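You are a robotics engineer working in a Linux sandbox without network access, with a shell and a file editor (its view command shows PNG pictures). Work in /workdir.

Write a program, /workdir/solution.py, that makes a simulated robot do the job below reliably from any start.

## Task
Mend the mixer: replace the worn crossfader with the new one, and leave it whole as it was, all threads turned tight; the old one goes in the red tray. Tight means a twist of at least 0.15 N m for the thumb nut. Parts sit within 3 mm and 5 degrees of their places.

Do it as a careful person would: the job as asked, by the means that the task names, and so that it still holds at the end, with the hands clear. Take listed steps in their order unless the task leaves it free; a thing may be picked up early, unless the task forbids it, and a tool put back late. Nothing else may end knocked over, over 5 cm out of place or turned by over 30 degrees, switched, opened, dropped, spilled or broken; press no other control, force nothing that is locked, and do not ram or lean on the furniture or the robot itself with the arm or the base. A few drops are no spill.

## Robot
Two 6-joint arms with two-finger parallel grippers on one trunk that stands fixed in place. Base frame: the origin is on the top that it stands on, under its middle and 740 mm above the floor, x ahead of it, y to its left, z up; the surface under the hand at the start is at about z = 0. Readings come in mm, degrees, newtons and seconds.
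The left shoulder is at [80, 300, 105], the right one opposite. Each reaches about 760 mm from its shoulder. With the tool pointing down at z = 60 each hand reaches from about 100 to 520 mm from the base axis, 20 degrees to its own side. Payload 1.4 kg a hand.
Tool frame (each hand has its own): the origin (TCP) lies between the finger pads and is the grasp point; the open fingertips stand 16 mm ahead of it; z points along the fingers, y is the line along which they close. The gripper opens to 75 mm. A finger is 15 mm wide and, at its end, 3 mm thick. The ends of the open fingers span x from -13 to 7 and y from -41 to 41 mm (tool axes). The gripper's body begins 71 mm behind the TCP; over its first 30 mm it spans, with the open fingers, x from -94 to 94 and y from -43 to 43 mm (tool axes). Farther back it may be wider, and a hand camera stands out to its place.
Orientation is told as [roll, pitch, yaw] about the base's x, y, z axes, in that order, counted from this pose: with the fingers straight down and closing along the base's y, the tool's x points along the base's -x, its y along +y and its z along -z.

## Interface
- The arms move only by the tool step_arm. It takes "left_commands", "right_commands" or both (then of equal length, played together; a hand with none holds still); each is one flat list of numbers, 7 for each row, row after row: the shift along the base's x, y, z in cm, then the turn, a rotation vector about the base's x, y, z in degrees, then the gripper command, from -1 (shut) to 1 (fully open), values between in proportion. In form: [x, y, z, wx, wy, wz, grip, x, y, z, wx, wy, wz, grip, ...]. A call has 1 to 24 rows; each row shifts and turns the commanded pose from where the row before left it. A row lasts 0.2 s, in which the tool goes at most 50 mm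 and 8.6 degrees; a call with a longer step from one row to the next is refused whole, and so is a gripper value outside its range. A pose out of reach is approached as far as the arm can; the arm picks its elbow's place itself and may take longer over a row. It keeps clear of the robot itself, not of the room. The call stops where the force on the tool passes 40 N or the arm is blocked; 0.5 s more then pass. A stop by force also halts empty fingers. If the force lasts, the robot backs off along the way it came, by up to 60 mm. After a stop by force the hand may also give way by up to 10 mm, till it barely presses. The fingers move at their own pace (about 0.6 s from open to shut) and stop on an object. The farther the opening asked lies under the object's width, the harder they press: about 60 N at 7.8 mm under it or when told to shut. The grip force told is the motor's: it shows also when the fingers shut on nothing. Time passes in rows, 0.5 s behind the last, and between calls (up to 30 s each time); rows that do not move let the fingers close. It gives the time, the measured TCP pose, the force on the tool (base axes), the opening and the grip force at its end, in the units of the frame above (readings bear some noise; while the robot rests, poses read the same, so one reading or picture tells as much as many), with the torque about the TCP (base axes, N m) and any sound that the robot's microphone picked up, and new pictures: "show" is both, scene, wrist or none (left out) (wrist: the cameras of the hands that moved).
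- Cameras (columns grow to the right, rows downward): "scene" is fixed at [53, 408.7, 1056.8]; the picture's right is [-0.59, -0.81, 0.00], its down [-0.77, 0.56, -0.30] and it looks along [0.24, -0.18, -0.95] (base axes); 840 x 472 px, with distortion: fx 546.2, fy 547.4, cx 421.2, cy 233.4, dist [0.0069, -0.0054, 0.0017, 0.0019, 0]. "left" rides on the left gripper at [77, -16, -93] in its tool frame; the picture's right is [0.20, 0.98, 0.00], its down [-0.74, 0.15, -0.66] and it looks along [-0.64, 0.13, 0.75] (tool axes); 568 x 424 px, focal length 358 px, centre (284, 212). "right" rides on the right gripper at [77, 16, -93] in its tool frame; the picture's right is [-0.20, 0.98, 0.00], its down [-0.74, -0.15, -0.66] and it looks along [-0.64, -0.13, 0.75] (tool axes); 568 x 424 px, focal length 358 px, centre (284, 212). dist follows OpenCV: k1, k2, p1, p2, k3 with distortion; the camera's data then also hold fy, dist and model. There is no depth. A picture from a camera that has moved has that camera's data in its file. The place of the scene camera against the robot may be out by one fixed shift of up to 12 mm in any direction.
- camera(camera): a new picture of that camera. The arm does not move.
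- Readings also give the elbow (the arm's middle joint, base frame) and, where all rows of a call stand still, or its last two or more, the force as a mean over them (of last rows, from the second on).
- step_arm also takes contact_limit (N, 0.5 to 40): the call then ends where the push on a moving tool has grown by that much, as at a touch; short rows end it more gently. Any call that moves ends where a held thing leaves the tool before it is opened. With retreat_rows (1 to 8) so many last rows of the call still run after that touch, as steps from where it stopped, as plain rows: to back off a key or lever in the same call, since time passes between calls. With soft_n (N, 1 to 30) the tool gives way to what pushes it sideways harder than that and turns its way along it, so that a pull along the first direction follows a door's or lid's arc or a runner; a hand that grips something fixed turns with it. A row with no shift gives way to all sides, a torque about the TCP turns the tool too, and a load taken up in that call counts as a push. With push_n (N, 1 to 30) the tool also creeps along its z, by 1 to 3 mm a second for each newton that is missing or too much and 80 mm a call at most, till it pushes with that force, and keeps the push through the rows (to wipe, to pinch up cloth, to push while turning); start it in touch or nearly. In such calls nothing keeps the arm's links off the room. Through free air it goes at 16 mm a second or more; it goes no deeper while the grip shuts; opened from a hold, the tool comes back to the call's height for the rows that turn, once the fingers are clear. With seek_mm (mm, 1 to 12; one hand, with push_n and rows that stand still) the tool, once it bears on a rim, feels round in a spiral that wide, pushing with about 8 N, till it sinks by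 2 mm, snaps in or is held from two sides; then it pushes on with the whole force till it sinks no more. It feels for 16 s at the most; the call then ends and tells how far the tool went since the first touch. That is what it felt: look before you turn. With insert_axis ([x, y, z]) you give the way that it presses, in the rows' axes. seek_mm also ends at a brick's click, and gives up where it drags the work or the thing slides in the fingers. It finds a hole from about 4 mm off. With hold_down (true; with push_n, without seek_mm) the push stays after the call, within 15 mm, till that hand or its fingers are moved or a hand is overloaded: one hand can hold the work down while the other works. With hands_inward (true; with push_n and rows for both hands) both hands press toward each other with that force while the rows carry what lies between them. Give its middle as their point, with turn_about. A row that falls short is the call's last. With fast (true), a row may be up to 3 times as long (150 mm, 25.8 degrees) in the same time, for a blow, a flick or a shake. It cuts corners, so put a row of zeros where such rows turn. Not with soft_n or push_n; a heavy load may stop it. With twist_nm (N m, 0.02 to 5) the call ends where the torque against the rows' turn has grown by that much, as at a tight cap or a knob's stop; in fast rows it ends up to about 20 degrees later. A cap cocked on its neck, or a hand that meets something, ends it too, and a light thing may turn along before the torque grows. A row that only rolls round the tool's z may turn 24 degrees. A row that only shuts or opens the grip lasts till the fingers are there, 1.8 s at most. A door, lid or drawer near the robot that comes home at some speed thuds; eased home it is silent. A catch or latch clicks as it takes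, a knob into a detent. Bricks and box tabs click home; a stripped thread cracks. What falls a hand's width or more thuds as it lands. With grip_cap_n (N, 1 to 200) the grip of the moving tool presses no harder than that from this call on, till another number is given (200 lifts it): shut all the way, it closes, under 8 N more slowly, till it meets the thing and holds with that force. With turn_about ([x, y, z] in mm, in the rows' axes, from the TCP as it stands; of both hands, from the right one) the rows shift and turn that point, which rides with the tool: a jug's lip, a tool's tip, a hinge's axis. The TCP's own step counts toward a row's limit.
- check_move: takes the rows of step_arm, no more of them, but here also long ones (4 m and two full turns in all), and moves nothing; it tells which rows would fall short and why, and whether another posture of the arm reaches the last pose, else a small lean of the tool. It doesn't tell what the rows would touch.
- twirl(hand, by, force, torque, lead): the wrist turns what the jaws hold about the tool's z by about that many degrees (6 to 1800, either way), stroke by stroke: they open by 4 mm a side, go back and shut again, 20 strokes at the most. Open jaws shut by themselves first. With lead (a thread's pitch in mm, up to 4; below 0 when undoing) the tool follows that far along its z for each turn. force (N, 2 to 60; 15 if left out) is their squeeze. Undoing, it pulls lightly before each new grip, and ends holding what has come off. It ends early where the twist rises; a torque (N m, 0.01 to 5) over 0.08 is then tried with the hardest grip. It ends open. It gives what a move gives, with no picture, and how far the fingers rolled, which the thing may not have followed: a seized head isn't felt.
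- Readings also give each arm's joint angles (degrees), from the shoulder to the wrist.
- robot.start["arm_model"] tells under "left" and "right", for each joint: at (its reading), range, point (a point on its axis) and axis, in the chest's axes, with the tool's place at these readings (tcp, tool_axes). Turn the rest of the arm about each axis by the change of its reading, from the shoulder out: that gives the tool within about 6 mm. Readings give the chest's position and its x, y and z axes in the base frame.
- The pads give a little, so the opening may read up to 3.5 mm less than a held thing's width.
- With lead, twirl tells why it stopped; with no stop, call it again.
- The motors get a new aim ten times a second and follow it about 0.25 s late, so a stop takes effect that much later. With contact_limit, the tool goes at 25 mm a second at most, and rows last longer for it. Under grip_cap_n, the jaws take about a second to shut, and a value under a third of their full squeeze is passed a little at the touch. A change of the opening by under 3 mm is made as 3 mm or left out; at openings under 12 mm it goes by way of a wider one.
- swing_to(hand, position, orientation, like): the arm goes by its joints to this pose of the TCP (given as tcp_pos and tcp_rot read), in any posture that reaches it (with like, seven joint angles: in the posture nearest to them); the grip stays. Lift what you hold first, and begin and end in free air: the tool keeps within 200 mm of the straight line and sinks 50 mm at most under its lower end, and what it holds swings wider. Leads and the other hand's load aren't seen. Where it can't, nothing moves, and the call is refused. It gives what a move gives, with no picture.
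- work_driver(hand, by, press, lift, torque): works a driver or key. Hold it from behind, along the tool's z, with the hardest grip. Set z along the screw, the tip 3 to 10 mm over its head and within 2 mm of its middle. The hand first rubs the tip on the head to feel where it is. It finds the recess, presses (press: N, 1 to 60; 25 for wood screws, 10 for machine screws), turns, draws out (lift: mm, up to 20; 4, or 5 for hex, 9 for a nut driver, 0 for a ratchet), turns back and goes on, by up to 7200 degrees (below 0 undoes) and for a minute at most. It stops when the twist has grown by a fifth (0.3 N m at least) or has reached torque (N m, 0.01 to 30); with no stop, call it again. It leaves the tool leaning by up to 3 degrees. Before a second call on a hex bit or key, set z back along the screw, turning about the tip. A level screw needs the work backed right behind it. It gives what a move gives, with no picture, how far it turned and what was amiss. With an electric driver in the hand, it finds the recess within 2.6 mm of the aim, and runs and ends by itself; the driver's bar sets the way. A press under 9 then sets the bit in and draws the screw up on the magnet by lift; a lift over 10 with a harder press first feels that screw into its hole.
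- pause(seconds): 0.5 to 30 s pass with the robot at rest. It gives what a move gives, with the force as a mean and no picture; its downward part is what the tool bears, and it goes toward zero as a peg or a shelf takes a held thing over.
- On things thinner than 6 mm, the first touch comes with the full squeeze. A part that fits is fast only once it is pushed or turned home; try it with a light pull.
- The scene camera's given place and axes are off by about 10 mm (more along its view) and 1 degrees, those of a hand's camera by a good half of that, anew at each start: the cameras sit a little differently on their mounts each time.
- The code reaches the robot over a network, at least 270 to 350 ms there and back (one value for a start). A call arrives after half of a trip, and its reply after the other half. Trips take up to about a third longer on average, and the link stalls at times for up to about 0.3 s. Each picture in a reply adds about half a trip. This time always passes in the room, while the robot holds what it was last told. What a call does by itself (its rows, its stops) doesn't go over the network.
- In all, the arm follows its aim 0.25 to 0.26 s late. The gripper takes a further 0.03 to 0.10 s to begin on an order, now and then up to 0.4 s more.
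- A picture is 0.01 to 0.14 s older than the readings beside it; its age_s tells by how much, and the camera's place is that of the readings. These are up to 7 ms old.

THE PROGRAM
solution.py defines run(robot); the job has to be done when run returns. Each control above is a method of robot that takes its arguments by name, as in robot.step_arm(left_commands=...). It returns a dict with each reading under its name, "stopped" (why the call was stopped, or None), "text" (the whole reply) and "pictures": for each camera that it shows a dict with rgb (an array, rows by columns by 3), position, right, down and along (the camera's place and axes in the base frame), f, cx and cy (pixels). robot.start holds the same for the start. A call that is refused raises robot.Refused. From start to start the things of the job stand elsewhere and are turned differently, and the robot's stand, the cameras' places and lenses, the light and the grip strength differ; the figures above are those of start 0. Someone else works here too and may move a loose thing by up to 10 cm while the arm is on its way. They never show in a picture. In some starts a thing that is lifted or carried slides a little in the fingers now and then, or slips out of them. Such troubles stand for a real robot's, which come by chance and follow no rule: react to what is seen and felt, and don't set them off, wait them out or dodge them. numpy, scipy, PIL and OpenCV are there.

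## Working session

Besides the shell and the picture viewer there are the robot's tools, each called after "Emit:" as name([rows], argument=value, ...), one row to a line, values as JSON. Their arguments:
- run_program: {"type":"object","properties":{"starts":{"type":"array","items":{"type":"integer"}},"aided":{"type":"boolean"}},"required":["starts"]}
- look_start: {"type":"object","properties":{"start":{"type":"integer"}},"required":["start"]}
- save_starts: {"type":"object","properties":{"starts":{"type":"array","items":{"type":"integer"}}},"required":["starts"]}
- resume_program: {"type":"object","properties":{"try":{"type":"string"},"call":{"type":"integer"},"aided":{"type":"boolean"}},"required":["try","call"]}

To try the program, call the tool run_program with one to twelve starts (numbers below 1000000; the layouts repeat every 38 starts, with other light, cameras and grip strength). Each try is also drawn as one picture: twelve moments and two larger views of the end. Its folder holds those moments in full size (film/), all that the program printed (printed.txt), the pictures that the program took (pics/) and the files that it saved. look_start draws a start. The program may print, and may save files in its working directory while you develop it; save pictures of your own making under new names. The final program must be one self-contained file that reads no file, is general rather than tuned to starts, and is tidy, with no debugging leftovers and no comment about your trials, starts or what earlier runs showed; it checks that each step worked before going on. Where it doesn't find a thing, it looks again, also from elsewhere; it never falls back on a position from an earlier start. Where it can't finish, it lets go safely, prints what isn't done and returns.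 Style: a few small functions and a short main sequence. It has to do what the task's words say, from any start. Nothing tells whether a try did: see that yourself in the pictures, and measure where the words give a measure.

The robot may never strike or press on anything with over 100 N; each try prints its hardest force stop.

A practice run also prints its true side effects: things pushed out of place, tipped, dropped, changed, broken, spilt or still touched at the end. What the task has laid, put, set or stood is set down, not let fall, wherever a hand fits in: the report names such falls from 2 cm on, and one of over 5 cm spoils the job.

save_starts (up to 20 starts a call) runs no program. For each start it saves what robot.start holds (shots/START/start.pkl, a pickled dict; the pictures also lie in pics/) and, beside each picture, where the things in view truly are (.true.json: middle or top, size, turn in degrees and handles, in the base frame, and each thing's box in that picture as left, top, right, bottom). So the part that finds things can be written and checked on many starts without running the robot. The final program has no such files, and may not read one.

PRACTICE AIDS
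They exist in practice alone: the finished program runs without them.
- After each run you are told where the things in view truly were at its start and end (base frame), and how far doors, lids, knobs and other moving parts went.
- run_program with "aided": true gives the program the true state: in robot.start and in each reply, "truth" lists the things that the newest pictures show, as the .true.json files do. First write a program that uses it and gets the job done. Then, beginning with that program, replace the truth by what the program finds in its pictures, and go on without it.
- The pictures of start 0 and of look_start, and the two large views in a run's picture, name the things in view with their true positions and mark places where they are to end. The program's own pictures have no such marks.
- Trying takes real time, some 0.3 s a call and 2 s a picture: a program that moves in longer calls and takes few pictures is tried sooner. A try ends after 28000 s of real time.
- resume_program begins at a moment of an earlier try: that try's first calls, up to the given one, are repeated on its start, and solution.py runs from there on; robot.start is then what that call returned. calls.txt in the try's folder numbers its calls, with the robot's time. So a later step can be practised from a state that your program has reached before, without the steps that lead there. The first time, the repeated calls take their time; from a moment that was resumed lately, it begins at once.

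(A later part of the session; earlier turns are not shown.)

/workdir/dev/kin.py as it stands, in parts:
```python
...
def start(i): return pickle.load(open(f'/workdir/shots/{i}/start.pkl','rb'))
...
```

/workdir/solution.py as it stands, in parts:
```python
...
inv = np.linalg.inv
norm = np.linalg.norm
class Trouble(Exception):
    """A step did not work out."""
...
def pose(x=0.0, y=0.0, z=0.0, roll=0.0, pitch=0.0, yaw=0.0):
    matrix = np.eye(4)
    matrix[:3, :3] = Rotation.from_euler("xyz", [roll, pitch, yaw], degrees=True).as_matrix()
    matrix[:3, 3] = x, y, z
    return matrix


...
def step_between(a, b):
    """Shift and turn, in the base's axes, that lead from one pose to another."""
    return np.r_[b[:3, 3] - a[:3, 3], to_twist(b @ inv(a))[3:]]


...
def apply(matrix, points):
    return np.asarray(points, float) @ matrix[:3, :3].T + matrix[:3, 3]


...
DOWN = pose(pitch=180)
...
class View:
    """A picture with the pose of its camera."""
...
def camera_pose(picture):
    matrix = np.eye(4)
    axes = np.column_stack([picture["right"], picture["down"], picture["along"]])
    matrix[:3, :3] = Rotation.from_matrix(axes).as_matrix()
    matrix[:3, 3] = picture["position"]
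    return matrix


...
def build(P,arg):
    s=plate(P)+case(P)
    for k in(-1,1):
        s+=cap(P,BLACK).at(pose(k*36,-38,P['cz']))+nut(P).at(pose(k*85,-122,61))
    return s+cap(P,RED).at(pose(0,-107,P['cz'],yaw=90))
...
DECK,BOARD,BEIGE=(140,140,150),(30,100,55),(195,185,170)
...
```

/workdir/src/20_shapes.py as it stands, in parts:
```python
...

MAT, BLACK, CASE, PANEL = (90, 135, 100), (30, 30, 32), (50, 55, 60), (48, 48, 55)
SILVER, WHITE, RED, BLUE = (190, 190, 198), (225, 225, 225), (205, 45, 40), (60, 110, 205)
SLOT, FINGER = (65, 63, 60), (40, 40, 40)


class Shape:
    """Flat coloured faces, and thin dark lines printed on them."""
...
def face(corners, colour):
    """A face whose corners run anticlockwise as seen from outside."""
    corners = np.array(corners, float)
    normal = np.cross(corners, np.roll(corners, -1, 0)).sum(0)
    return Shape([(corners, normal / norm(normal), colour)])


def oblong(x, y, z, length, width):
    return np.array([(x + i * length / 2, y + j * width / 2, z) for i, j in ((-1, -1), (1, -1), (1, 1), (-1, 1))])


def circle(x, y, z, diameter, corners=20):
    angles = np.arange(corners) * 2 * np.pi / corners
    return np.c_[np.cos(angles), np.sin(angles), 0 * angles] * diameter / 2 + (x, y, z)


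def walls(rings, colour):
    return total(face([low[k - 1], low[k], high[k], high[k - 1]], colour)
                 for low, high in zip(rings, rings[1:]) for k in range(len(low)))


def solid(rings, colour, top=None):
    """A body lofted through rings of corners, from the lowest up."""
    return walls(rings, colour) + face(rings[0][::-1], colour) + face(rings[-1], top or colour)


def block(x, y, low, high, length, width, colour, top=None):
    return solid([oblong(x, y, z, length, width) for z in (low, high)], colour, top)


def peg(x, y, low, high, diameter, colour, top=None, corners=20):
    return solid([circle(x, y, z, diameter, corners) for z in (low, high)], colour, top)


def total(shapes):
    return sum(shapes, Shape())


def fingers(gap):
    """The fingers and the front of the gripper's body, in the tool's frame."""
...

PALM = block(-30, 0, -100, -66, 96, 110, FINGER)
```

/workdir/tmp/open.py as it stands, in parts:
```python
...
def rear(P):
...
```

View /workdir/tmp/o.png

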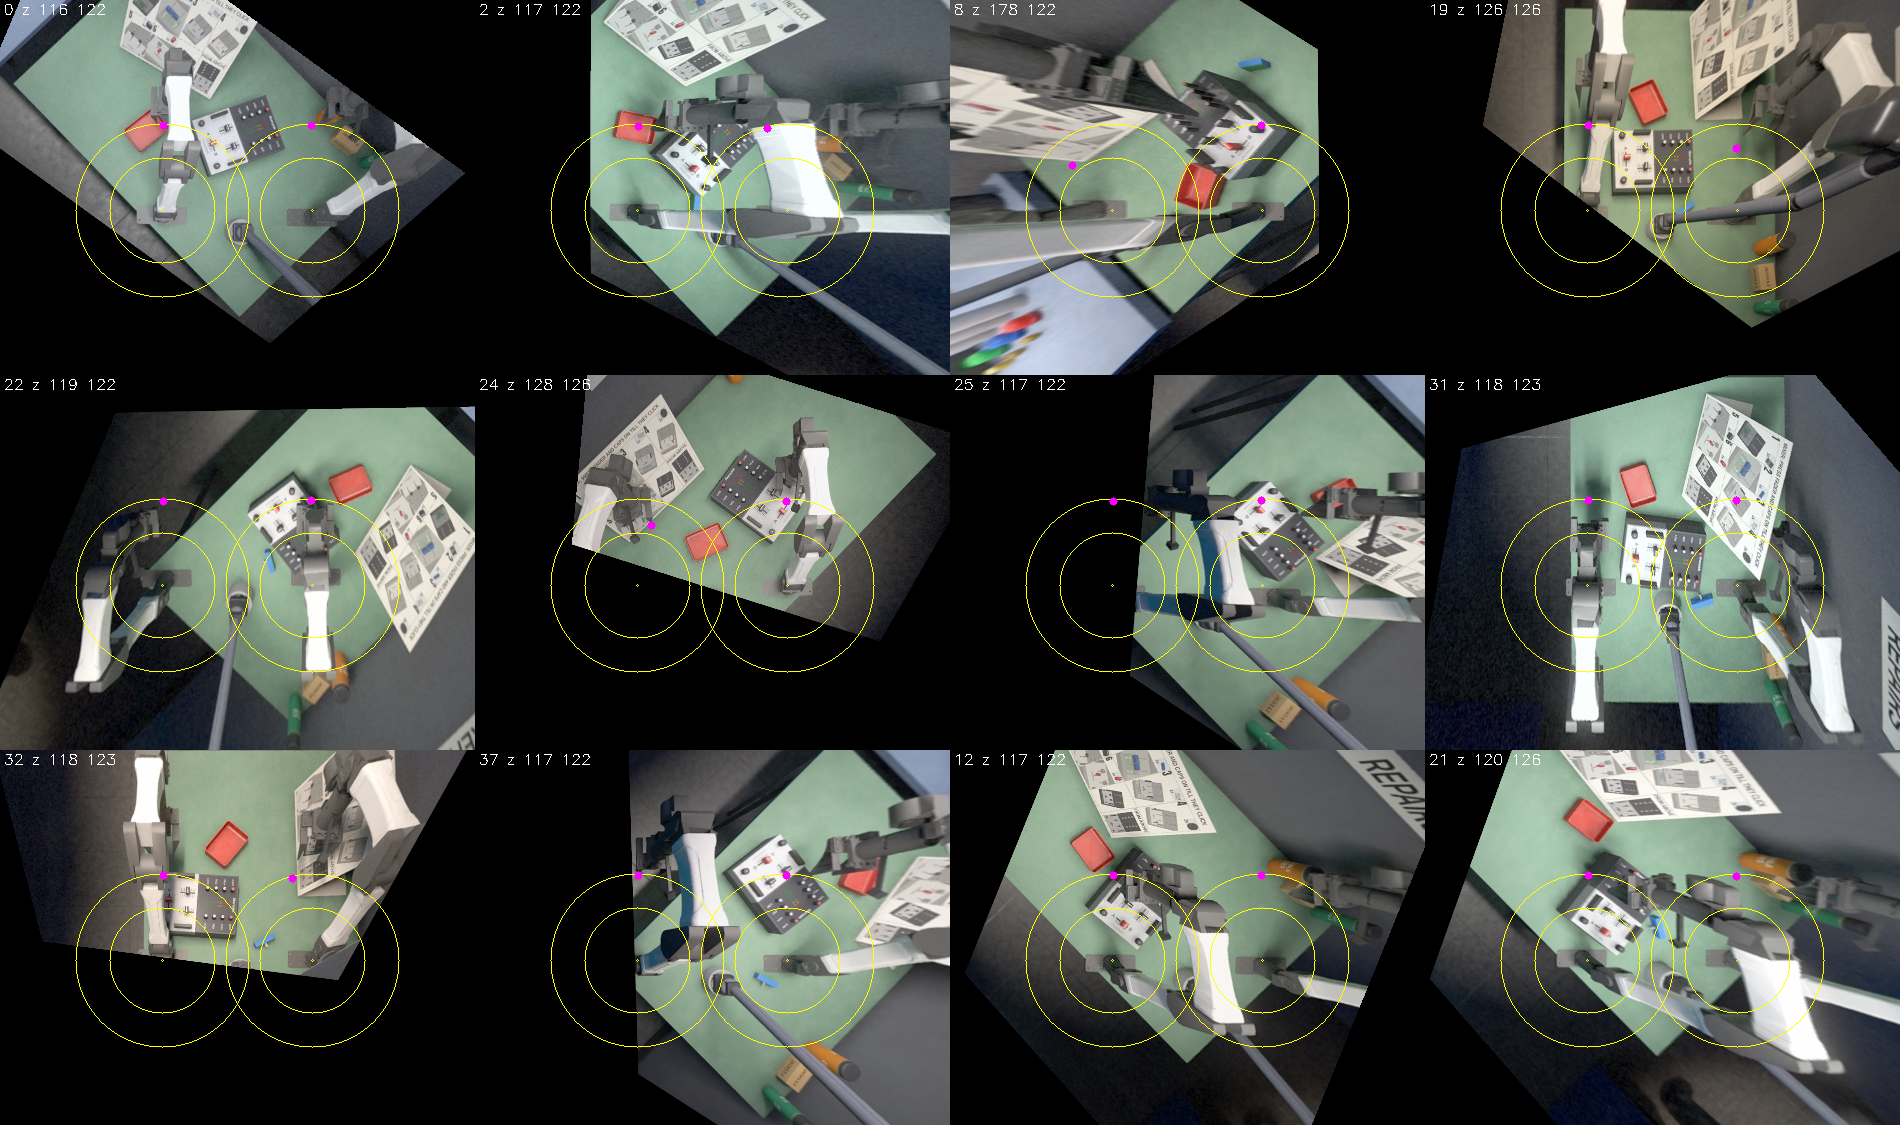

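```bash
cd /workdir
python3 - <<'E'
s=open('src/20_shapes.py').read()
s=s.replace('''MAT, BLACK, CASE, PANEL = (90, 135, 100), (30, 30, 32), (50, 55, 60), (48, 48, 55)
SILVER, WHITE, RED, BLUE = (190, 190, 198), (225, 225, 225), (205, 45, 40), (60, 110, 205)
SLOT, FINGER = (65, 63, 60), (40, 40, 40)
''','''MAT, BOARD, RED, BLUE, BEIGE = (90, 135, 100), (30, 100, 55), (205, 45, 40), (60, 110, 205), (195, 185, 170)
BLACK, FINGER, PANEL, CASE, SLOT = (30, 30, 32), (40, 40, 40), (48, 48, 55), (50, 55, 60), (65, 63, 60)
DECK, SILVER, WHITE = (140, 140, 150), (190, 190, 198), (225, 225, 225)
''')
s=s.replace('''PALM = block(-30, 0, -100, -66, 96, 110, FINGER)
''','''def case_shape():
    """The bare mixer: x runs across it, y to its rear."""
    rim, well, floor = oblong(0, -75, 58, 220, 150), oblong(0, -107, 58, 124, 72), oblong(0, -107, 33.3, 124, 72)
    shape = walls([oblong(0, -75, 5, 220, 150), rim], CASE) + walls([rim, well], DECK) + walls([well, floor], CASE)
    shape += face(floor, BOARD) + block(0, 75, 5, 59.7, 220.4, 150, CASE, PANEL)
    for side in (-1, 1):
        shape += face(oblong(side * 36, -38, 58.05, 3, 52), SLOT) + block(side * 44.25, -107, 34.5, 47, 3, 27.6, WHITE)
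        shape += total(block(side * 38.05, y, 34.5, 47, 9.4, 3, WHITE) for y in (-119.3, -94.7))
        for k, colour in enumerate([SILVER] * 3 + [RED]):
            knob = [circle(side * 52.1, 35.5 + 31 * k, z, diameter, 12) for z, diameter in ((61, 15), (75.4, 10.8))]
            shape += solid(knob, PANEL, colour)
        for k, colour in enumerate([(30, 90, 40)] * 5 + [(110, 90, 20)] * 2 + [(110, 25, 25)] * 2):
            shape += face(oblong(side * 6.5, 30 + 10 * k, 59.8, 6.6, 5.9), colour)
    return shape


def plate_shape():
    shape = block(0, 0, 0, 3, 218, 147, SILVER) + face(oblong(0, -32, 3.05, 58, 5), SLOT)
    marks = np.arange(-4, 5) * 6.25
    shape += Shape(lines=[np.array([(x, -38, 3.05), (x, -48.5, 3.05)]) for x in marks])
    for side in (-1, 1):
        shape += block(side * 94.3, 27.6, 3, 19.9, 10.8, 63.7, BLACK)
        shape += face(oblong(side * 36, 36.8, 3.05, 5.1, 56), SLOT) + face(oblong(side * 85, -47, 3.05, 8, 8), SLOT)
        shape += Shape(lines=[np.array([(side * 36 + k * x, 36.85 + y, 3.05) for x in (5.5, 16.5)])
                              for y in marks for k in (-1, 1)])
    return shape


def cap_shape(colour):
    return block(0, 0, 0.3, 17.8, 23.4, 13.4, colour) + face(oblong(0, 0, 18.1, 21.5, 2.5), WHITE)


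def nut_shape():
    return peg(0, 0, 3, 16, 23.4, BLACK, corners=24)


def fader_shape(colour):
    body = block(0, 0, 0, 2, 83.6, 19.6, BOARD) + block(0, 0, 2, 21.7, 83.6, 19.6, colour)
    return body + face(oblong(0, 0, 21.75, 54, 3), SLOT) + block(0, 0, 21.7, 38, 7.8, 2, SILVER)


def tray_shape():
    return block(0, 0, 0, 25, 150, 110, RED)


PALM = block(-30, 0, -100, -66, 96, 110, FINGER)
''')
open('src/20_shapes.py','w').write(s)
E
cat > src/40_arm.py <<'E'


# ---------------------------------------------------------------- the arms

SHOULDER, UPPER_ARM, FOREARM, WRIST_LINK, HAND = (20, 0, 105), 264, 252.2, 75, (44, 0, 164)
SHAKE = np.array([-0.5, 0.5, -0.5, 1, -1, -1])
STILL = np.zeros(6)


class Arm:
    """An arm's reach, readings and moves. A posture lists its joints' angles from the base out."""

    def __init__(self, robot, side):
        self.robot, self.side, self.reply, self.opening = robot, side, robot.start, 75
        foot = np.add(robot.start["arm_model"][side]["point"][0], robot.start["chest position"])
        self.base = pose(*foot[:2])
        self.inward = -np.sign(foot[1])
        swing = sorted((173 * self.inward, -148 * self.inward))
        self.limits = np.array([swing, (-88, 118), (10, 161), (-74, 101.5), (-88, 88), (-118, 118)]).T
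        self.mount = inv(self.tool) @ camera_pose(robot.start["pictures"][side])

    def read(self, name):
        return self.reply[f"{self.side}_{name}"]

    @property
    def tool(self):
        return pose(*self.read("tcp_pos"), *self.read("tcp_rot")) @ DOWN

    def tool_at(self, posture):
        swing, shoulder, elbow, wrist, sway, roll = posture
        return (self.base @ pose(yaw=swing) @ pose(*SHOULDER, pitch=shoulder) @ pose(z=UPPER_ARM, pitch=elbow)
                @ pose(z=FOREARM, pitch=wrist) @ pose(z=WRIST_LINK, roll=sway) @ pose(yaw=roll) @ pose(*HAND))

    def posture(self, tools):
        wrists = inv(self.base) @ np.asarray(tools) @ inv(pose(*HAND))
        x, y, z = np.moveaxis(wrists[..., :3, 3], -1, 0)
        swing = np.arctan2(y, x)
        cos, sin = np.cos(swing)[..., None], np.sin(swing)[..., None]
        outward = cos * wrists[..., 0, :3] + sin * wrists[..., 1, :3]
        across = cos * wrists[..., 1, :3] - sin * wrists[..., 0, :3]
        pitch = np.arctan2(outward[..., 2], wrists[..., 2, 2]) % (2 * np.pi)
        far = np.hypot(x, y) - SHOULDER[0] - WRIST_LINK * np.sin(pitch)
        high = z - SHOULDER[2] - WRIST_LINK * np.cos(pitch)
        elbow = np.arccos(np.clip((far ** 2 + high ** 2 - UPPER_ARM ** 2 - FOREARM ** 2) / (2 * UPPER_ARM * FOREARM), -1, 1))
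        shoulder = np.arctan2(far, high) - np.arctan2(FOREARM * np.sin(elbow), UPPER_ARM + FOREARM * np.cos(elbow))
        sway, roll = np.arcsin(np.clip(-across[..., 2], -1, 1)), np.arctan2(across[..., 0], across[..., 1])
        return np.degrees(np.stack([swing, shoulder, elbow, pitch - shoulder - elbow, sway, roll], -1))

    def slack(self, tools):
        """How many degrees the joints have to spare at these poses; below 0 they are out of reach."""
        posture = self.posture(tools)
        return np.minimum(posture - self.limits[0], self.limits[1] - posture).min(-1)

    def play(self, steps, look=False, **options):
        """Runs steps of shift and turn; tells whether they ran to their end."""
        for first in range(0, len(steps), 24):
            rows = [np.r_[step[:3] / 10, step[3:], self.opening / 37.5 - 1] for step in steps[first:first + 24]]
            show = "wrist" if look and first + 24 >= len(steps) else "none"
            self.reply = self.robot.step_arm(**{f"{self.side}_commands": np.ravel(rows).tolist()}, show=show, **options)
            if self.reply["stopped"]:
                return False
        return True

    def follow(self, path, look=False, settle=False, pace=35):
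        """Moves through poses; settle ends with a fading shake, which takes the joints' friction out."""
        path = [self.tool, *path]
        steps = [row for a, b in zip(path, path[1:]) for row in split(step_between(a, b), pace)]
        if settle:
            shake = step_between(path[-1], self.tool_at(self.posture(path[-1]) + SHAKE))
            steps += [shake * change for change in np.diff(np.r_[0, np.linspace(1, 0, 9) * (-1) ** np.arange(9)])]
        if not self.play(steps + [STILL] * look, look):
            raise Trouble(self.reply["stopped"])

    def rise(self, height, pace=6):
        """Moves the aim up or down; tells how far the tool followed."""
        before = self.tool[2, 3]
        self.play(split(np.r_[0, 0, height, 0, 0, 0], pace))
        return self.tool[2, 3] - before

    def set_opening(self, opening, **options):
        self.opening = min(opening, 75)
        self.play([STILL], **options)

    def swept(self, start, goal):
        """The poses on the way from one pose to another when all joints turn evenly."""
        first, last = self.posture([start, goal])
        count = int(np.abs(last - first).max() / 5) + 2
        return [self.tool_at(posture) for posture in np.linspace(first, last, count)[1:]]

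    def lookout(self, swing):
        """A high pose close to the arm's foot, with the camera looking outward."""
        return self.base @ pose(yaw=swing) @ pose(120, 0, 150) @ DOWN

    def view(self):
        if self.side not in self.reply["pictures"]:
            self.play([STILL], look=True)
        view = View(self.reply["pictures"][self.side], self.tool @ self.mount)
        view.hand = (fingers(self.read("finger_gap")) + PALM, self.tool)
        return view


def split(step, pace):
    count = int(max(norm(step[:3]) / pace, norm(step[3:]) / 8)) + 1
    return [step / count] * count
E
cat > build.sh <<'E'
cd /workdir; cat src/*.py > solution.py; for t in "$@"; do cat dev/$t.py >> solution.py; done
E
cat > dev/t_survey.py <<'E'
import pickle
def run(robot):
    log=[robot.start]
    th={t['name']:t for t in robot.start['truth']}
    arms=[Arm(robot,s) for s in('left','right')]
    def sweep(a,swings):
        for s in swings:
            try: a.follow(a.swept(a.tool,a.lookout(s*a.inward)),look=True)
            except Trouble as e: print('BUMP',a.side,s,e)
            log.append(a.reply)
    for a in arms:
        a.follow(a.swept(a.tool,a.lookout(a.posture(a.tool)[0])))
        sweep(a,(0,40,80))
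    for r in log: th.update({t['name']:t for t in r['truth']})
    m=th['scratch mixer']; c=apply(pose(*m['centre'],yaw=m['yaw']),[0,-90,0])
    a=min(arms,key=lambda a:norm(c[:2]-a.base[:2,3]))
    sweep(a,(120,155,-38,-76,-114))
    pickle.dump(log,open('log.pkl','wb'))
E
sh build.sh t_survey
```

```text
(no output)
```

Emit:
run_program(starts=[0,1,8,12,19,21,22,24,25,31,32,37], aided=true)

```text
start 0: the program ran to its end; ended at 42 s after 14 calls; force stops 0; side effects: none; picture: runs/018_start0/film.png
truly, at the start (base frame, mm): scratch mixer middle [370.0, 19.0, 38.0], turned -159.0 degrees; face plate middle [343.0, 90.0, 69.0], turned -159.0 degrees; thumb nut middle [407.0, 163.0, 69.0], turned -159.0 degrees; black fader cap middle [390.0, 68.0, 72.0], turned -159.0 degrees; thumb nut middle [247.0, 104.0, 69.0], turned -159.0 degrees; black fader cap middle [323.0, 42.0, 72.0], turned -159.0 degrees; red fader cap middle [332.0, 120.0, 72.0], turned -159.0 degrees; worn crossfader middle [332.0, 120.0, 54.0], turned -159.0 degrees; scrap tray top [396.0, 368.0, 4.0], turned -51.0 degrees; cable tie tub middle [460.0, -346.0, 56.0], turned -135.0 degrees; red tray middle [396.0, 368.0, 13.0], turned -51.0 degrees; jack packet middle [368.0, -424.0, 20.0], turned -128.0 degrees; contact cleaner tin middle [283.0, -509.0, 70.0], turned -135.0 degrees; leaflet middle [716.0, 250.0, 133.0], turned -120.0 degrees
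truly, at the end (base frame, mm): scratch mixer middle [370.0, 19.0, 38.0], turned -159.0 degrees; face plate middle [343.0, 90.0, 69.0], turned -159.0 degrees; new crossfader middle [262.0, 275.0, 10.0], turned 133.0 degrees; thumb nut middle [407.0, 163.0, 69.0], turned -159.0 degrees; black fader cap middle [390.0, 68.0, 72.0], turned -159.0 degrees; thumb nut middle [247.0, 104.0, 69.0], turned -159.0 degrees; black fader cap middle [323.0, 42.0, 72.0], turned -159.0 degrees; red fader cap middle [332.0, 120.0, 72.0], turned -159.0 degrees; worn crossfader middle [332.0, 120.0, 54.0], turned -159.0 degrees; scrap tray top [396.0, 368.0, 4.0], turned -51.0 degrees; contact cleaner tin middle [283.0, -509.0, 70.0], turned -135.0 degrees; jack packet middle [368.0, -424.0, 20.0], turned -128.0 degrees; red tray middle [396.0, 368.0, 13.0], turned -51.0 degrees; cable tie tub middle [460.0, -346.0, 56.0], turned -135.0 degrees

start 1: the program ran to its end; ended at 41 s after 14 calls; force stops 0; side effects: none; picture: runs/018_start1/film.png
truly, at the start (base frame, mm): scratch mixer middle [295.0, 89.0, 38.0], turned -139.0 degrees; face plate middle [246.0, 145.0, 69.0], turned -139.0 degrees; new crossfader middle [125.0, -33.0, 10.0], turned -70.0 degrees; black fader cap middle [297.0, 141.0, 72.0], turned -139.0 degrees; thumb nut middle [151.0, 125.0, 69.0], turned -139.0 degrees; black fader cap middle [243.0, 94.0, 72.0], turned -139.0 degrees; red fader cap middle [225.0, 169.0, 72.0], turned -139.0 degrees; scrap tray top [395.0, 347.0, 4.0], turned 151.0 degrees; red tray middle [395.0, 347.0, 13.0], turned 151.0 degrees; cable tie tub middle [389.0, -346.0, 56.0], turned -135.0 degrees; jack packet middle [297.0, -424.0, 20.0],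 turned -128.0 degrees; leaflet middle [718.0, 267.0, 133.0], turned -156.0 degrees; contact cleaner tin middle [212.0, -509.0, 70.0], turned -135.0 degrees
truly, at the end (base frame, mm): scratch mixer middle [295.0, 89.0, 38.0], turned -139.0 degrees; face plate middle [246.0, 145.0, 69.0], turned -139.0 degrees; new crossfader middle [125.0, -33.0, 10.0], turned -70.0 degrees; black fader cap middle [297.0, 141.0, 72.0], turned -139.0 degrees; thumb nut middle [151.0, 125.0, 69.0], turned -139.0 degrees; black fader cap middle [243.0, 94.0, 72.0], turned -139.0 degrees; red fader cap middle [225.0, 169.0, 72.0], turned -139.0 degrees; jack packet middle [297.0, -424.0, 20.0], turned -128.0 degrees; contact cleaner tin middle [212.0, -509.0, 70.0], turned -135.0 degrees; cable tie tub middle [389.0, -346.0, 56.0], turned -135.0 degrees; red tray middle [395.0, 347.0, 13.0], turned 151.0 degrees

start 8: the program ran to its end; ended at 42 s after 14 calls; force stops 0; side effects: none; picture: runs/018_start8/film.png
truly, at the start (base frame, mm): scratch mixer middle [378.0, -279.0, 38.0], turned -40.0 degrees; face plate middle [329.0, -336.0, 69.0], turned -40.0 degrees; new crossfader middle [625.0, -299.0, 10.0], turned 101.0 degrees; thumb nut middle [234.0, -317.0, 69.0], turned -40.0 degrees; black fader cap middle [326.0, -285.0, 72.0], turned -40.0 degrees; thumb nut middle [364.0, -427.0, 69.0], turned -40.0 degrees; black fader cap middle [381.0, -331.0, 72.0], turned -40.0 degrees; red fader cap middle [309.0, -361.0, 72.0], turned -40.0 degrees; worn crossfader middle [309.0, -361.0, 54.0], turned -40.0 degrees; scrap tray top [161.0, -120.0, 4.0], turned -20.0 degrees; red tray middle [161.0, -120.0, 13.0], turned -20.0 degrees; leaflet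 middle [440.0, 224.0, 133.0], turned -56.0 degrees; gaffer roll middle [64.0, 700.0, 24.0], turned -45.0 degrees
truly, at the end (base frame, mm): scratch mixer middle [378.0, -279.0, 38.0], turned -40.0 degrees; face plate middle [329.0, -336.0, 69.0], turned -40.0 degrees; new crossfader middle [625.0, -299.0, 10.0], turned 101.0 degrees; thumb nut middle [234.0, -317.0, 69.0], turned -40.0 degrees; black fader cap middle [326.0, -285.0, 72.0], turned -40.0 degrees; thumb nut middle [364.0, -427.0, 69.0], turned -40.0 degrees; black fader cap middle [381.0, -331.0, 72.0], turned -40.0 degrees; red fader cap middle [309.0, -361.0, 72.0], turned -40.0 degrees; scrap tray top [161.0, -120.0, 4.0], turned -20.0 degrees; red tray middle [161.0, -120.0, 13.0], turned -20.0 degrees; leaflet middle [440.0, 224.0, 133.0], turned -56.0 degrees

start 12: the program ran to its end; ended at 42 s after 14 calls; force stops 0; side effects: none; picture: runs/018_start12/film.png
truly, at the start (base frame, mm): scratch mixer middle [341.0, 231.0, 38.0], turned -129.0 degrees; face plate middle [283.0, 278.0, 69.0], turned -129.0 degrees; thumb nut middle [300.0, 374.0, 69.0], turned -129.0 degrees; black fader cap middle [334.0, 283.0, 72.0], turned -129.0 degrees; thumb nut middle [193.0, 241.0, 69.0], turned -129.0 degrees; black fader cap middle [289.0, 227.0, 72.0], turned -129.0 degrees; red fader cap middle [258.0, 298.0, 72.0], turned -129.0 degrees; worn crossfader middle [258.0, 298.0, 54.0], turned -129.0 degrees; scrap tray top [518.0, 388.0, 4.0], turned -143.0 degrees; cable tie tub middle [460.0, -346.0, 56.0], turned -135.0 degrees; jack packet middle [368.0, -424.0, 20.0], turned -128.0 degrees; red tray middle [518.0, 388.0, 13.0], turned -143.0 degrees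; contact cleaner tin middle [283.0, -509.0, 70.0], turned -135.0 degrees; leaflet middle [796.0, 317.0, 133.0], turned -153.0 degrees
truly, at the end (base frame, mm): scratch mixer middle [341.0, 231.0, 38.0], turned -129.0 degrees; face plate middle [283.0, 278.0, 69.0], turned -129.0 degrees; new crossfader middle [314.0, -8.0, 10.0], turned 102.0 degrees; thumb nut middle [300.0, 374.0, 69.0], turned -129.0 degrees; black fader cap middle [334.0, 283.0, 72.0], turned -129.0 degrees; thumb nut middle [193.0, 241.0, 69.0], turned -129.0 degrees; black fader cap middle [289.0, 227.0, 72.0], turned -129.0 degrees; red fader cap middle [258.0, 298.0, 72.0], turned -129.0 degrees; worn crossfader middle [258.0, 298.0, 54.0], turned -129.0 degrees; scrap tray top [518.0, 388.0, 4.0], turned -143.0 degrees; contact cleaner tin middle [283.0, -509.0, 70.0], turned -135.0 degrees; jack packet middle [368.0, -424.0, 20.0], turned -128.0 degrees; cable tie tub middle [460.0, -346.0, 56.0], turned -135.0 degrees

start 19: the program ran to its end; ended at 41 s after 14 calls; force stops 0; side effects: none; picture: runs/018_start19/film.png
truly, at the start (base frame, mm): scratch mixer middle [249.0, 42.0, 38.0], turned -178.0 degrees; face plate middle [246.0, 117.0, 69.0], turned -178.0 degrees; new crossfader middle [74.0, -107.0, 10.0], turned -54.0 degrees; thumb nut middle [329.0, 167.0, 69.0], turned -178.0 degrees; black fader cap middle [283.0, 82.0, 72.0], turned -178.0 degrees; thumb nut middle [159.0, 161.0, 69.0], turned -178.0 degrees; black fader cap middle [211.0, 79.0, 72.0], turned -178.0 degrees; red fader cap middle [245.0, 149.0, 72.0], turned -178.0 degrees; worn crossfader middle [245.0, 149.0, 54.0], turned -178.0 degrees; scrap tray top [504.0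, 48.0, 4.0], turned -155.0 degrees; red tray middle [504.0, 48.0, 13.0], turned -155.0 degrees; leaflet middle [662.0, -233.0, 133.0], turned -177.0 degrees; cable tie tub middle [-70.0, -420.0, 56.0], turned 180.0 degrees
truly, at the end (base frame, mm): scratch mixer middle [249.0, 42.0, 38.0], turned -178.0 degrees; face plate middle [246.0, 117.0, 69.0], turned -178.0 degrees; new crossfader middle [74.0, -107.0, 10.0], turned -54.0 degrees; thumb nut middle [159.0, 161.0, 69.0], turned -178.0 degrees; black fader cap middle [211.0, 79.0, 72.0], turned -178.0 degrees; scrap tray top [504.0, 48.0, 4.0], turned -155.0 degrees; cable tie tub middle [-70.0, -420.0, 56.0], turned 180.0 degrees; jack packet middle [-190.0, -410.0, 20.0], turned -173.0 degrees

start 21: the program ran to its end; ended at 40 s after 14 calls; force stops 0; side effects: none; picture: runs/018_start21/film.png
truly, at the start (base frame, mm): scratch mixer middle [308.0, 234.0, 38.0], turned -128.0 degrees; face plate middle [249.0, 280.0, 69.0], turned -128.0 degrees; new crossfader middle [193.0, 21.0, 10.0], turned -165.0 degrees; thumb nut middle [264.0, 376.0, 69.0], turned -128.0 degrees; black fader cap middle [300.0, 286.0, 72.0], turned -128.0 degrees; thumb nut middle [160.0, 241.0, 69.0], turned -128.0 degrees; black fader cap middle [256.0, 229.0, 72.0], turned -128.0 degrees; red fader cap middle [224.0, 299.0, 72.0], turned -128.0 degrees; scrap tray top [617.0, 301.0, 4.0], turned -127.0 degrees; cable tie tub middle [460.0, -346.0, 56.0], turned -135.0 degrees; jack packet middle [368.0, -424.0, 20.0], turned -128.0 degrees; contact cleaner tin middle [283.0, -509.0, 70.0], turned -135.0 degrees; red tray middle [617.0, 301.0, 13.0], turned -127.0 degrees; leaflet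 middle [832.0, 236.0, 133.0], turned -140.0 degrees
truly, at the end (base frame, mm): scratch mixer middle [308.0, 234.0, 38.0], turned -128.0 degrees; face plate middle [249.0, 280.0, 69.0], turned -128.0 degrees; new crossfader middle [193.0, 21.0, 10.0], turned -165.0 degrees; thumb nut middle [264.0, 376.0, 69.0], turned -128.0 degrees; black fader cap middle [300.0, 286.0, 72.0], turned -128.0 degrees; thumb nut middle [160.0, 241.0, 69.0], turned -128.0 degrees; black fader cap middle [256.0, 229.0, 72.0], turned -128.0 degrees; red fader cap middle [224.0, 299.0, 72.0], turned -128.0 degrees; scrap tray top [617.0, 301.0, 4.0], turned -127.0 degrees; contact cleaner tin middle [283.0, -509.0, 70.0], turned -135.0 degrees; jack packet middle [368.0, -424.0, 20.0], turned -128.0 degrees; cable tie tub middle [460.0, -346.0, 56.0], turned -135.0 degrees

start 22: the program ran to its end; ended at 42 s after 14 calls; force stops 0; side effects: none; picture: runs/018_start22/film.png
truly, at the start (base frame, mm): scratch mixer middle [312.0, -217.0, 38.0], turned 127.0 degrees; face plate middle [372.0, -172.0, 69.0], turned 127.0 degrees; new crossfader middle [136.0, -111.0, 10.0], turned -164.0 degrees; thumb nut middle [461.0, -212.0, 69.0], turned 127.0 degrees; black fader cap middle [364.0, -223.0, 72.0], turned 127.0 degrees; thumb nut middle [358.0, -76.0, 69.0], turned 127.0 degrees; black fader cap middle [321.0, -166.0, 72.0], turned 127.0 degrees; red fader cap middle [398.0, -153.0, 72.0], turned 127.0 degrees; worn crossfader middle [398.0, -153.0, 54.0], turned 127.0 degrees; scrap tray top [447.0, -440.0, 4.0], turned 114.0 degrees; red tray middle [447.0, -440.0, 13.0], turned 114.0 degrees; leaflet middle [290.0, -652.0, 133.0], turned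 148.0 degrees
truly, at the end (base frame, mm): scratch mixer middle [312.0, -217.0, 38.0], turned 127.0 degrees; face plate middle [372.0, -172.0, 69.0], turned 127.0 degrees; new crossfader middle [136.0, -111.0, 10.0], turned -164.0 degrees; thumb nut middle [461.0, -212.0, 69.0], turned 127.0 degrees; black fader cap middle [364.0, -223.0, 72.0], turned 127.0 degrees; thumb nut middle [358.0, -76.0, 69.0], turned 127.0 degrees; black fader cap middle [321.0, -166.0, 72.0], turned 127.0 degrees; red fader cap middle [398.0, -153.0, 72.0], turned 127.0 degrees; worn crossfader middle [398.0, -153.0, 54.0], turned 127.0 degrees; scrap tray top [447.0, -440.0, 4.0], turned 114.0 degrees; cable tie tub middle [-276.0, -389.0, 56.0], turned 135.0 degrees; leaflet middle [290.0, -652.0, 133.0], turned 148.0 degrees; jack packet middle [-354.0, -297.0, 20.0], turned 142.0 degrees

start 24: the program ran to its end; ended at 41 s after 14 calls; force stops 0; side effects: none; picture: runs/018_start24/film.png
truly, at the start (base frame, mm): scratch mixer middle [408.0, -188.0, 38.0], turned -38.0 degrees; face plate middle [363.0, -247.0, 69.0], turned -38.0 degrees; new crossfader middle [483.0, -421.0, 10.0], turned -36.0 degrees; thumb nut middle [267.0, -233.0, 69.0], turned -38.0 degrees; black fader cap middle [357.0, -196.0, 72.0], turned -38.0 degrees; thumb nut middle [401.0, -336.0, 69.0], turned -38.0 degrees; black fader cap middle [414.0, -240.0, 72.0], turned -38.0 degrees; red fader cap middle [343.0, -273.0, 72.0], turned -38.0 degrees; worn crossfader middle [343.0, -273.0, 54.0], turned -38.0 degrees; scrap tray top [243.0, 17.0, 4.0], turned -68.0 degrees; leaflet middle [466.0, 242.0, 133.0], turned -47.0 degrees; red tray middle [243.0, 17.0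, 13.0], turned -68.0 degrees
truly, at the end (base frame, mm): scratch mixer middle [408.0, -188.0, 38.0], turned -38.0 degrees; face plate middle [363.0, -247.0, 69.0], turned -38.0 degrees; new crossfader middle [483.0, -421.0, 10.0], turned -36.0 degrees; thumb nut middle [267.0, -233.0, 69.0], turned -38.0 degrees; black fader cap middle [357.0, -196.0, 72.0], turned -38.0 degrees; thumb nut middle [401.0, -336.0, 69.0], turned -38.0 degrees; black fader cap middle [414.0, -240.0, 72.0], turned -38.0 degrees; red fader cap middle [343.0, -273.0, 72.0], turned -38.0 degrees; worn crossfader middle [343.0, -273.0, 54.0], turned -38.0 degrees; scrap tray top [243.0, 17.0, 4.0], turned -68.0 degrees; red tray middle [243.0, 17.0, 13.0], turned -68.0 degrees; leaflet middle [466.0, 242.0, 133.0], turned -47.0 degrees

start 25: the program ran to its end; ended at 43 s after 14 calls; force stops 0; side effects: none; picture: runs/018_start25/film.png
truly, at the start (base frame, mm): scratch mixer middle [328.0, -227.0, 38.0], turned 132.0 degrees; face plate middle [383.0, -177.0, 69.0], turned 132.0 degrees; thumb nut middle [475.0, -208.0, 69.0], turned 132.0 degrees; black fader cap middle [380.0, -228.0, 72.0], turned 132.0 degrees; thumb nut middle [361.0, -82.0, 69.0], turned 132.0 degrees; black fader cap middle [332.0, -175.0, 72.0], turned 132.0 degrees; red fader cap middle [407.0, -155.0, 72.0], turned 132.0 degrees; worn crossfader middle [407.0, -155.0, 54.0], turned 132.0 degrees; scrap tray top [451.0, -519.0, 4.0], turned 118.0 degrees; red tray middle [451.0, -519.0, 13.0], turned 118.0 degrees; leaflet middle [269.0, -677.0, 133.0], turned 127.0 degrees
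truly, at the end (base frame, mm): scratch mixer middle [328.0, -227.0, 38.0], turned 132.0 degrees; face plate middle [383.0, -177.0, 69.0], turned 132.0 degrees; new crossfader middle [147.0, -125.0, 10.0], turned 157.0 degrees; thumb nut middle [475.0, -208.0, 69.0], turned 132.0 degrees; black fader cap middle [380.0, -228.0, 72.0], turned 132.0 degrees; thumb nut middle [361.0, -82.0, 69.0], turned 132.0 degrees; black fader cap middle [332.0, -175.0, 72.0], turned 132.0 degrees; red fader cap middle [407.0, -155.0, 72.0], turned 132.0 degrees; scrap tray top [451.0, -519.0, 4.0], turned 118.0 degrees; cable tie tub middle [-276.0, -389.0, 56.0], turned 135.0 degrees; leaflet middle [269.0, -677.0, 133.0], turned 127.0 degrees; jack packet middle [-354.0, -297.0, 20.0], turned 142.0 degrees

start 31: the program ran to its end; ended at 41 s after 14 calls; force stops 0; side effects: none; picture: runs/018_start31/film.png
truly, at the start (base frame, mm): scratch mixer middle [240.0, 23.0, 38.0], turned 172.0 degrees; face plate middle [249.0, 97.0, 69.0], turned 172.0 degrees; new crossfader middle [25.0, -137.0, 10.0], turned 107.0 degrees; thumb nut middle [340.0, 133.0, 69.0], turned 172.0 degrees; black fader cap middle [280.0, 56.0, 72.0], turned 172.0 degrees; thumb nut middle [171.0, 155.0, 69.0], turned 172.0 degrees; black fader cap middle [209.0, 65.0, 72.0], turned 172.0 degrees; red fader cap middle [254.0, 129.0, 72.0], turned 172.0 degrees; scrap tray top [482.0, 111.0, 4.0], turned -162.0 degrees; red tray middle [482.0, 111.0, 13.0], turned -162.0 degrees; leaflet middle [611.0, -208.0, 133.0], turned 166.0 degrees
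truly, at the end (base frame, mm): scratch mixer middle [240.0, 23.0, 38.0], turned 172.0 degrees; face plate middle [249.0, 97.0, 69.0], turned 172.0 degrees; new crossfader middle [25.0, -137.0, 10.0], turned 107.0 degrees; thumb nut middle [340.0, 133.0, 69.0], turned 172.0 degrees; black fader cap middle [280.0, 56.0, 72.0], turned 172.0 degrees; thumb nut middle [171.0, 155.0, 69.0], turned 172.0 degrees; black fader cap middle [209.0, 65.0, 72.0], turned 172.0 degrees; red fader cap middle [254.0, 129.0, 72.0], turned 172.0 degrees; scrap tray top [482.0, 111.0, 4.0], turned -162.0 degrees; cable tie tub middle [-70.0, -420.0, 56.0], turned 180.0 degrees; jack packet middle [-190.0, -410.0, 20.0], turned -173.0 degrees

start 32: the program ran to its end; ended at 41 s after 14 calls; force stops 0; side effects: none; picture: runs/018_start32/film.png
truly, at the start (base frame, mm): scratch mixer middle [253.0, 168.0, 38.0], turned 177.0 degrees; face plate middle [257.0, 242.0, 69.0], turned 177.0 degrees; new crossfader middle [122.0, -106.0, 10.0], turned -63.0 degrees; thumb nut middle [345.0, 285.0, 69.0], turned 177.0 degrees; black fader cap middle [291.0, 204.0, 72.0], turned 177.0 degrees; black fader cap middle [219.0, 208.0, 72.0], turned 177.0 degrees; red fader cap middle [259.0, 274.0, 72.0], turned 177.0 degrees; worn crossfader middle [259.0, 274.0, 54.0], turned 177.0 degrees; scrap tray top [506.0, 53.0, 4.0], turned 141.0 degrees; leaflet middle [523.0, -323.0, 133.0], turned -178.0 degrees; red tray middle [506.0, 53.0, 13.0], turned 141.0 degrees
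truly, at the end (base frame, mm): scratch mixer middle [253.0, 168.0, 38.0], turned 177.0 degrees; face plate middle [257.0, 242.0, 69.0], turned 177.0 degrees; new crossfader middle [122.0, -106.0, 10.0], turned -63.0 degrees; thumb nut middle [345.0, 285.0, 69.0], turned 177.0 degrees; black fader cap middle [291.0, 204.0, 72.0], turned 177.0 degrees; black fader cap middle [219.0, 208.0, 72.0], turned 177.0 degrees; scrap tray top [506.0, 53.0, 4.0], turned 141.0 degrees

start 37: the program ran to its end; ended at 41 s after 14 calls; force stops 0; side effects: none; picture: runs/018_start37/film.png
truly, at the start (base frame, mm): scratch mixer middle [368.0, -209.0, 38.0], turned 128.0 degrees; face plate middle [427.0, -163.0, 69.0], turned 128.0 degrees; new crossfader middle [-9.0, -195.0, 10.0], turned -117.0 degrees; thumb nut middle [516.0, -202.0, 69.0], turned 128.0 degrees; black fader cap middle [420.0, -214.0, 72.0], turned 128.0 degrees; thumb nut middle [412.0, -67.0, 69.0], turned 128.0 degrees; black fader cap middle [376.0, -157.0, 72.0], turned 128.0 degrees; red fader cap middle [452.0, -144.0, 72.0], turned 128.0 degrees; worn crossfader middle [452.0, -144.0, 54.0], turned 128.0 degrees; scrap tray top [417.0, -571.0, 4.0], turned 157.0 degrees; red tray middle [417.0, -571.0, 13.0], turned 157.0 degrees
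truly, at the end (base frame, mm): scratch mixer middle [368.0, -209.0, 38.0], turned 128.0 degrees; face plate middle [427.0, -163.0, 69.0], turned 128.0 degrees; thumb nut middle [516.0, -202.0, 69.0], turned 128.0 degrees; black fader cap middle [420.0, -214.0, 72.0], turned 128.0 degrees; thumb nut middle [412.0, -67.0, 69.0], turned 128.0 degrees; black fader cap middle [376.0, -157.0, 72.0], turned 128.0 degrees; red fader cap middle [452.0, -144.0, 72.0], turned 128.0 degrees; scrap tray top [417.0, -571.0, 4.0], turned 157.0 degrees; cable tie tub middle [-276.0, -389.0, 56.0], turned 135.0 degrees; jack packet middle [-354.0, -297.0, 20.0], turned 142.0 degrees; leaflet middle [263.0, -766.0, 133.0], turned 142.0 degrees; red tray middle [417.0, -571.0, 13.0], turned 157.0 degrees
```

```bash
cd /workdir; ls runs; cat runs/018*/printed.txt
```

```text
002_start1
004_start0
005_start2
006_start13
006_start2
006_start6
007_start2
008_start2
009_start2
010_start2
011_start2
012_start2
013_start2
014_start2
015_start2
016_start2
017_start2
018_start0
018_start1
018_start12
018_start19
018_start21
018_start22
018_start24
018_start25
018_start31
018_start32
018_start37
018_start8
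```

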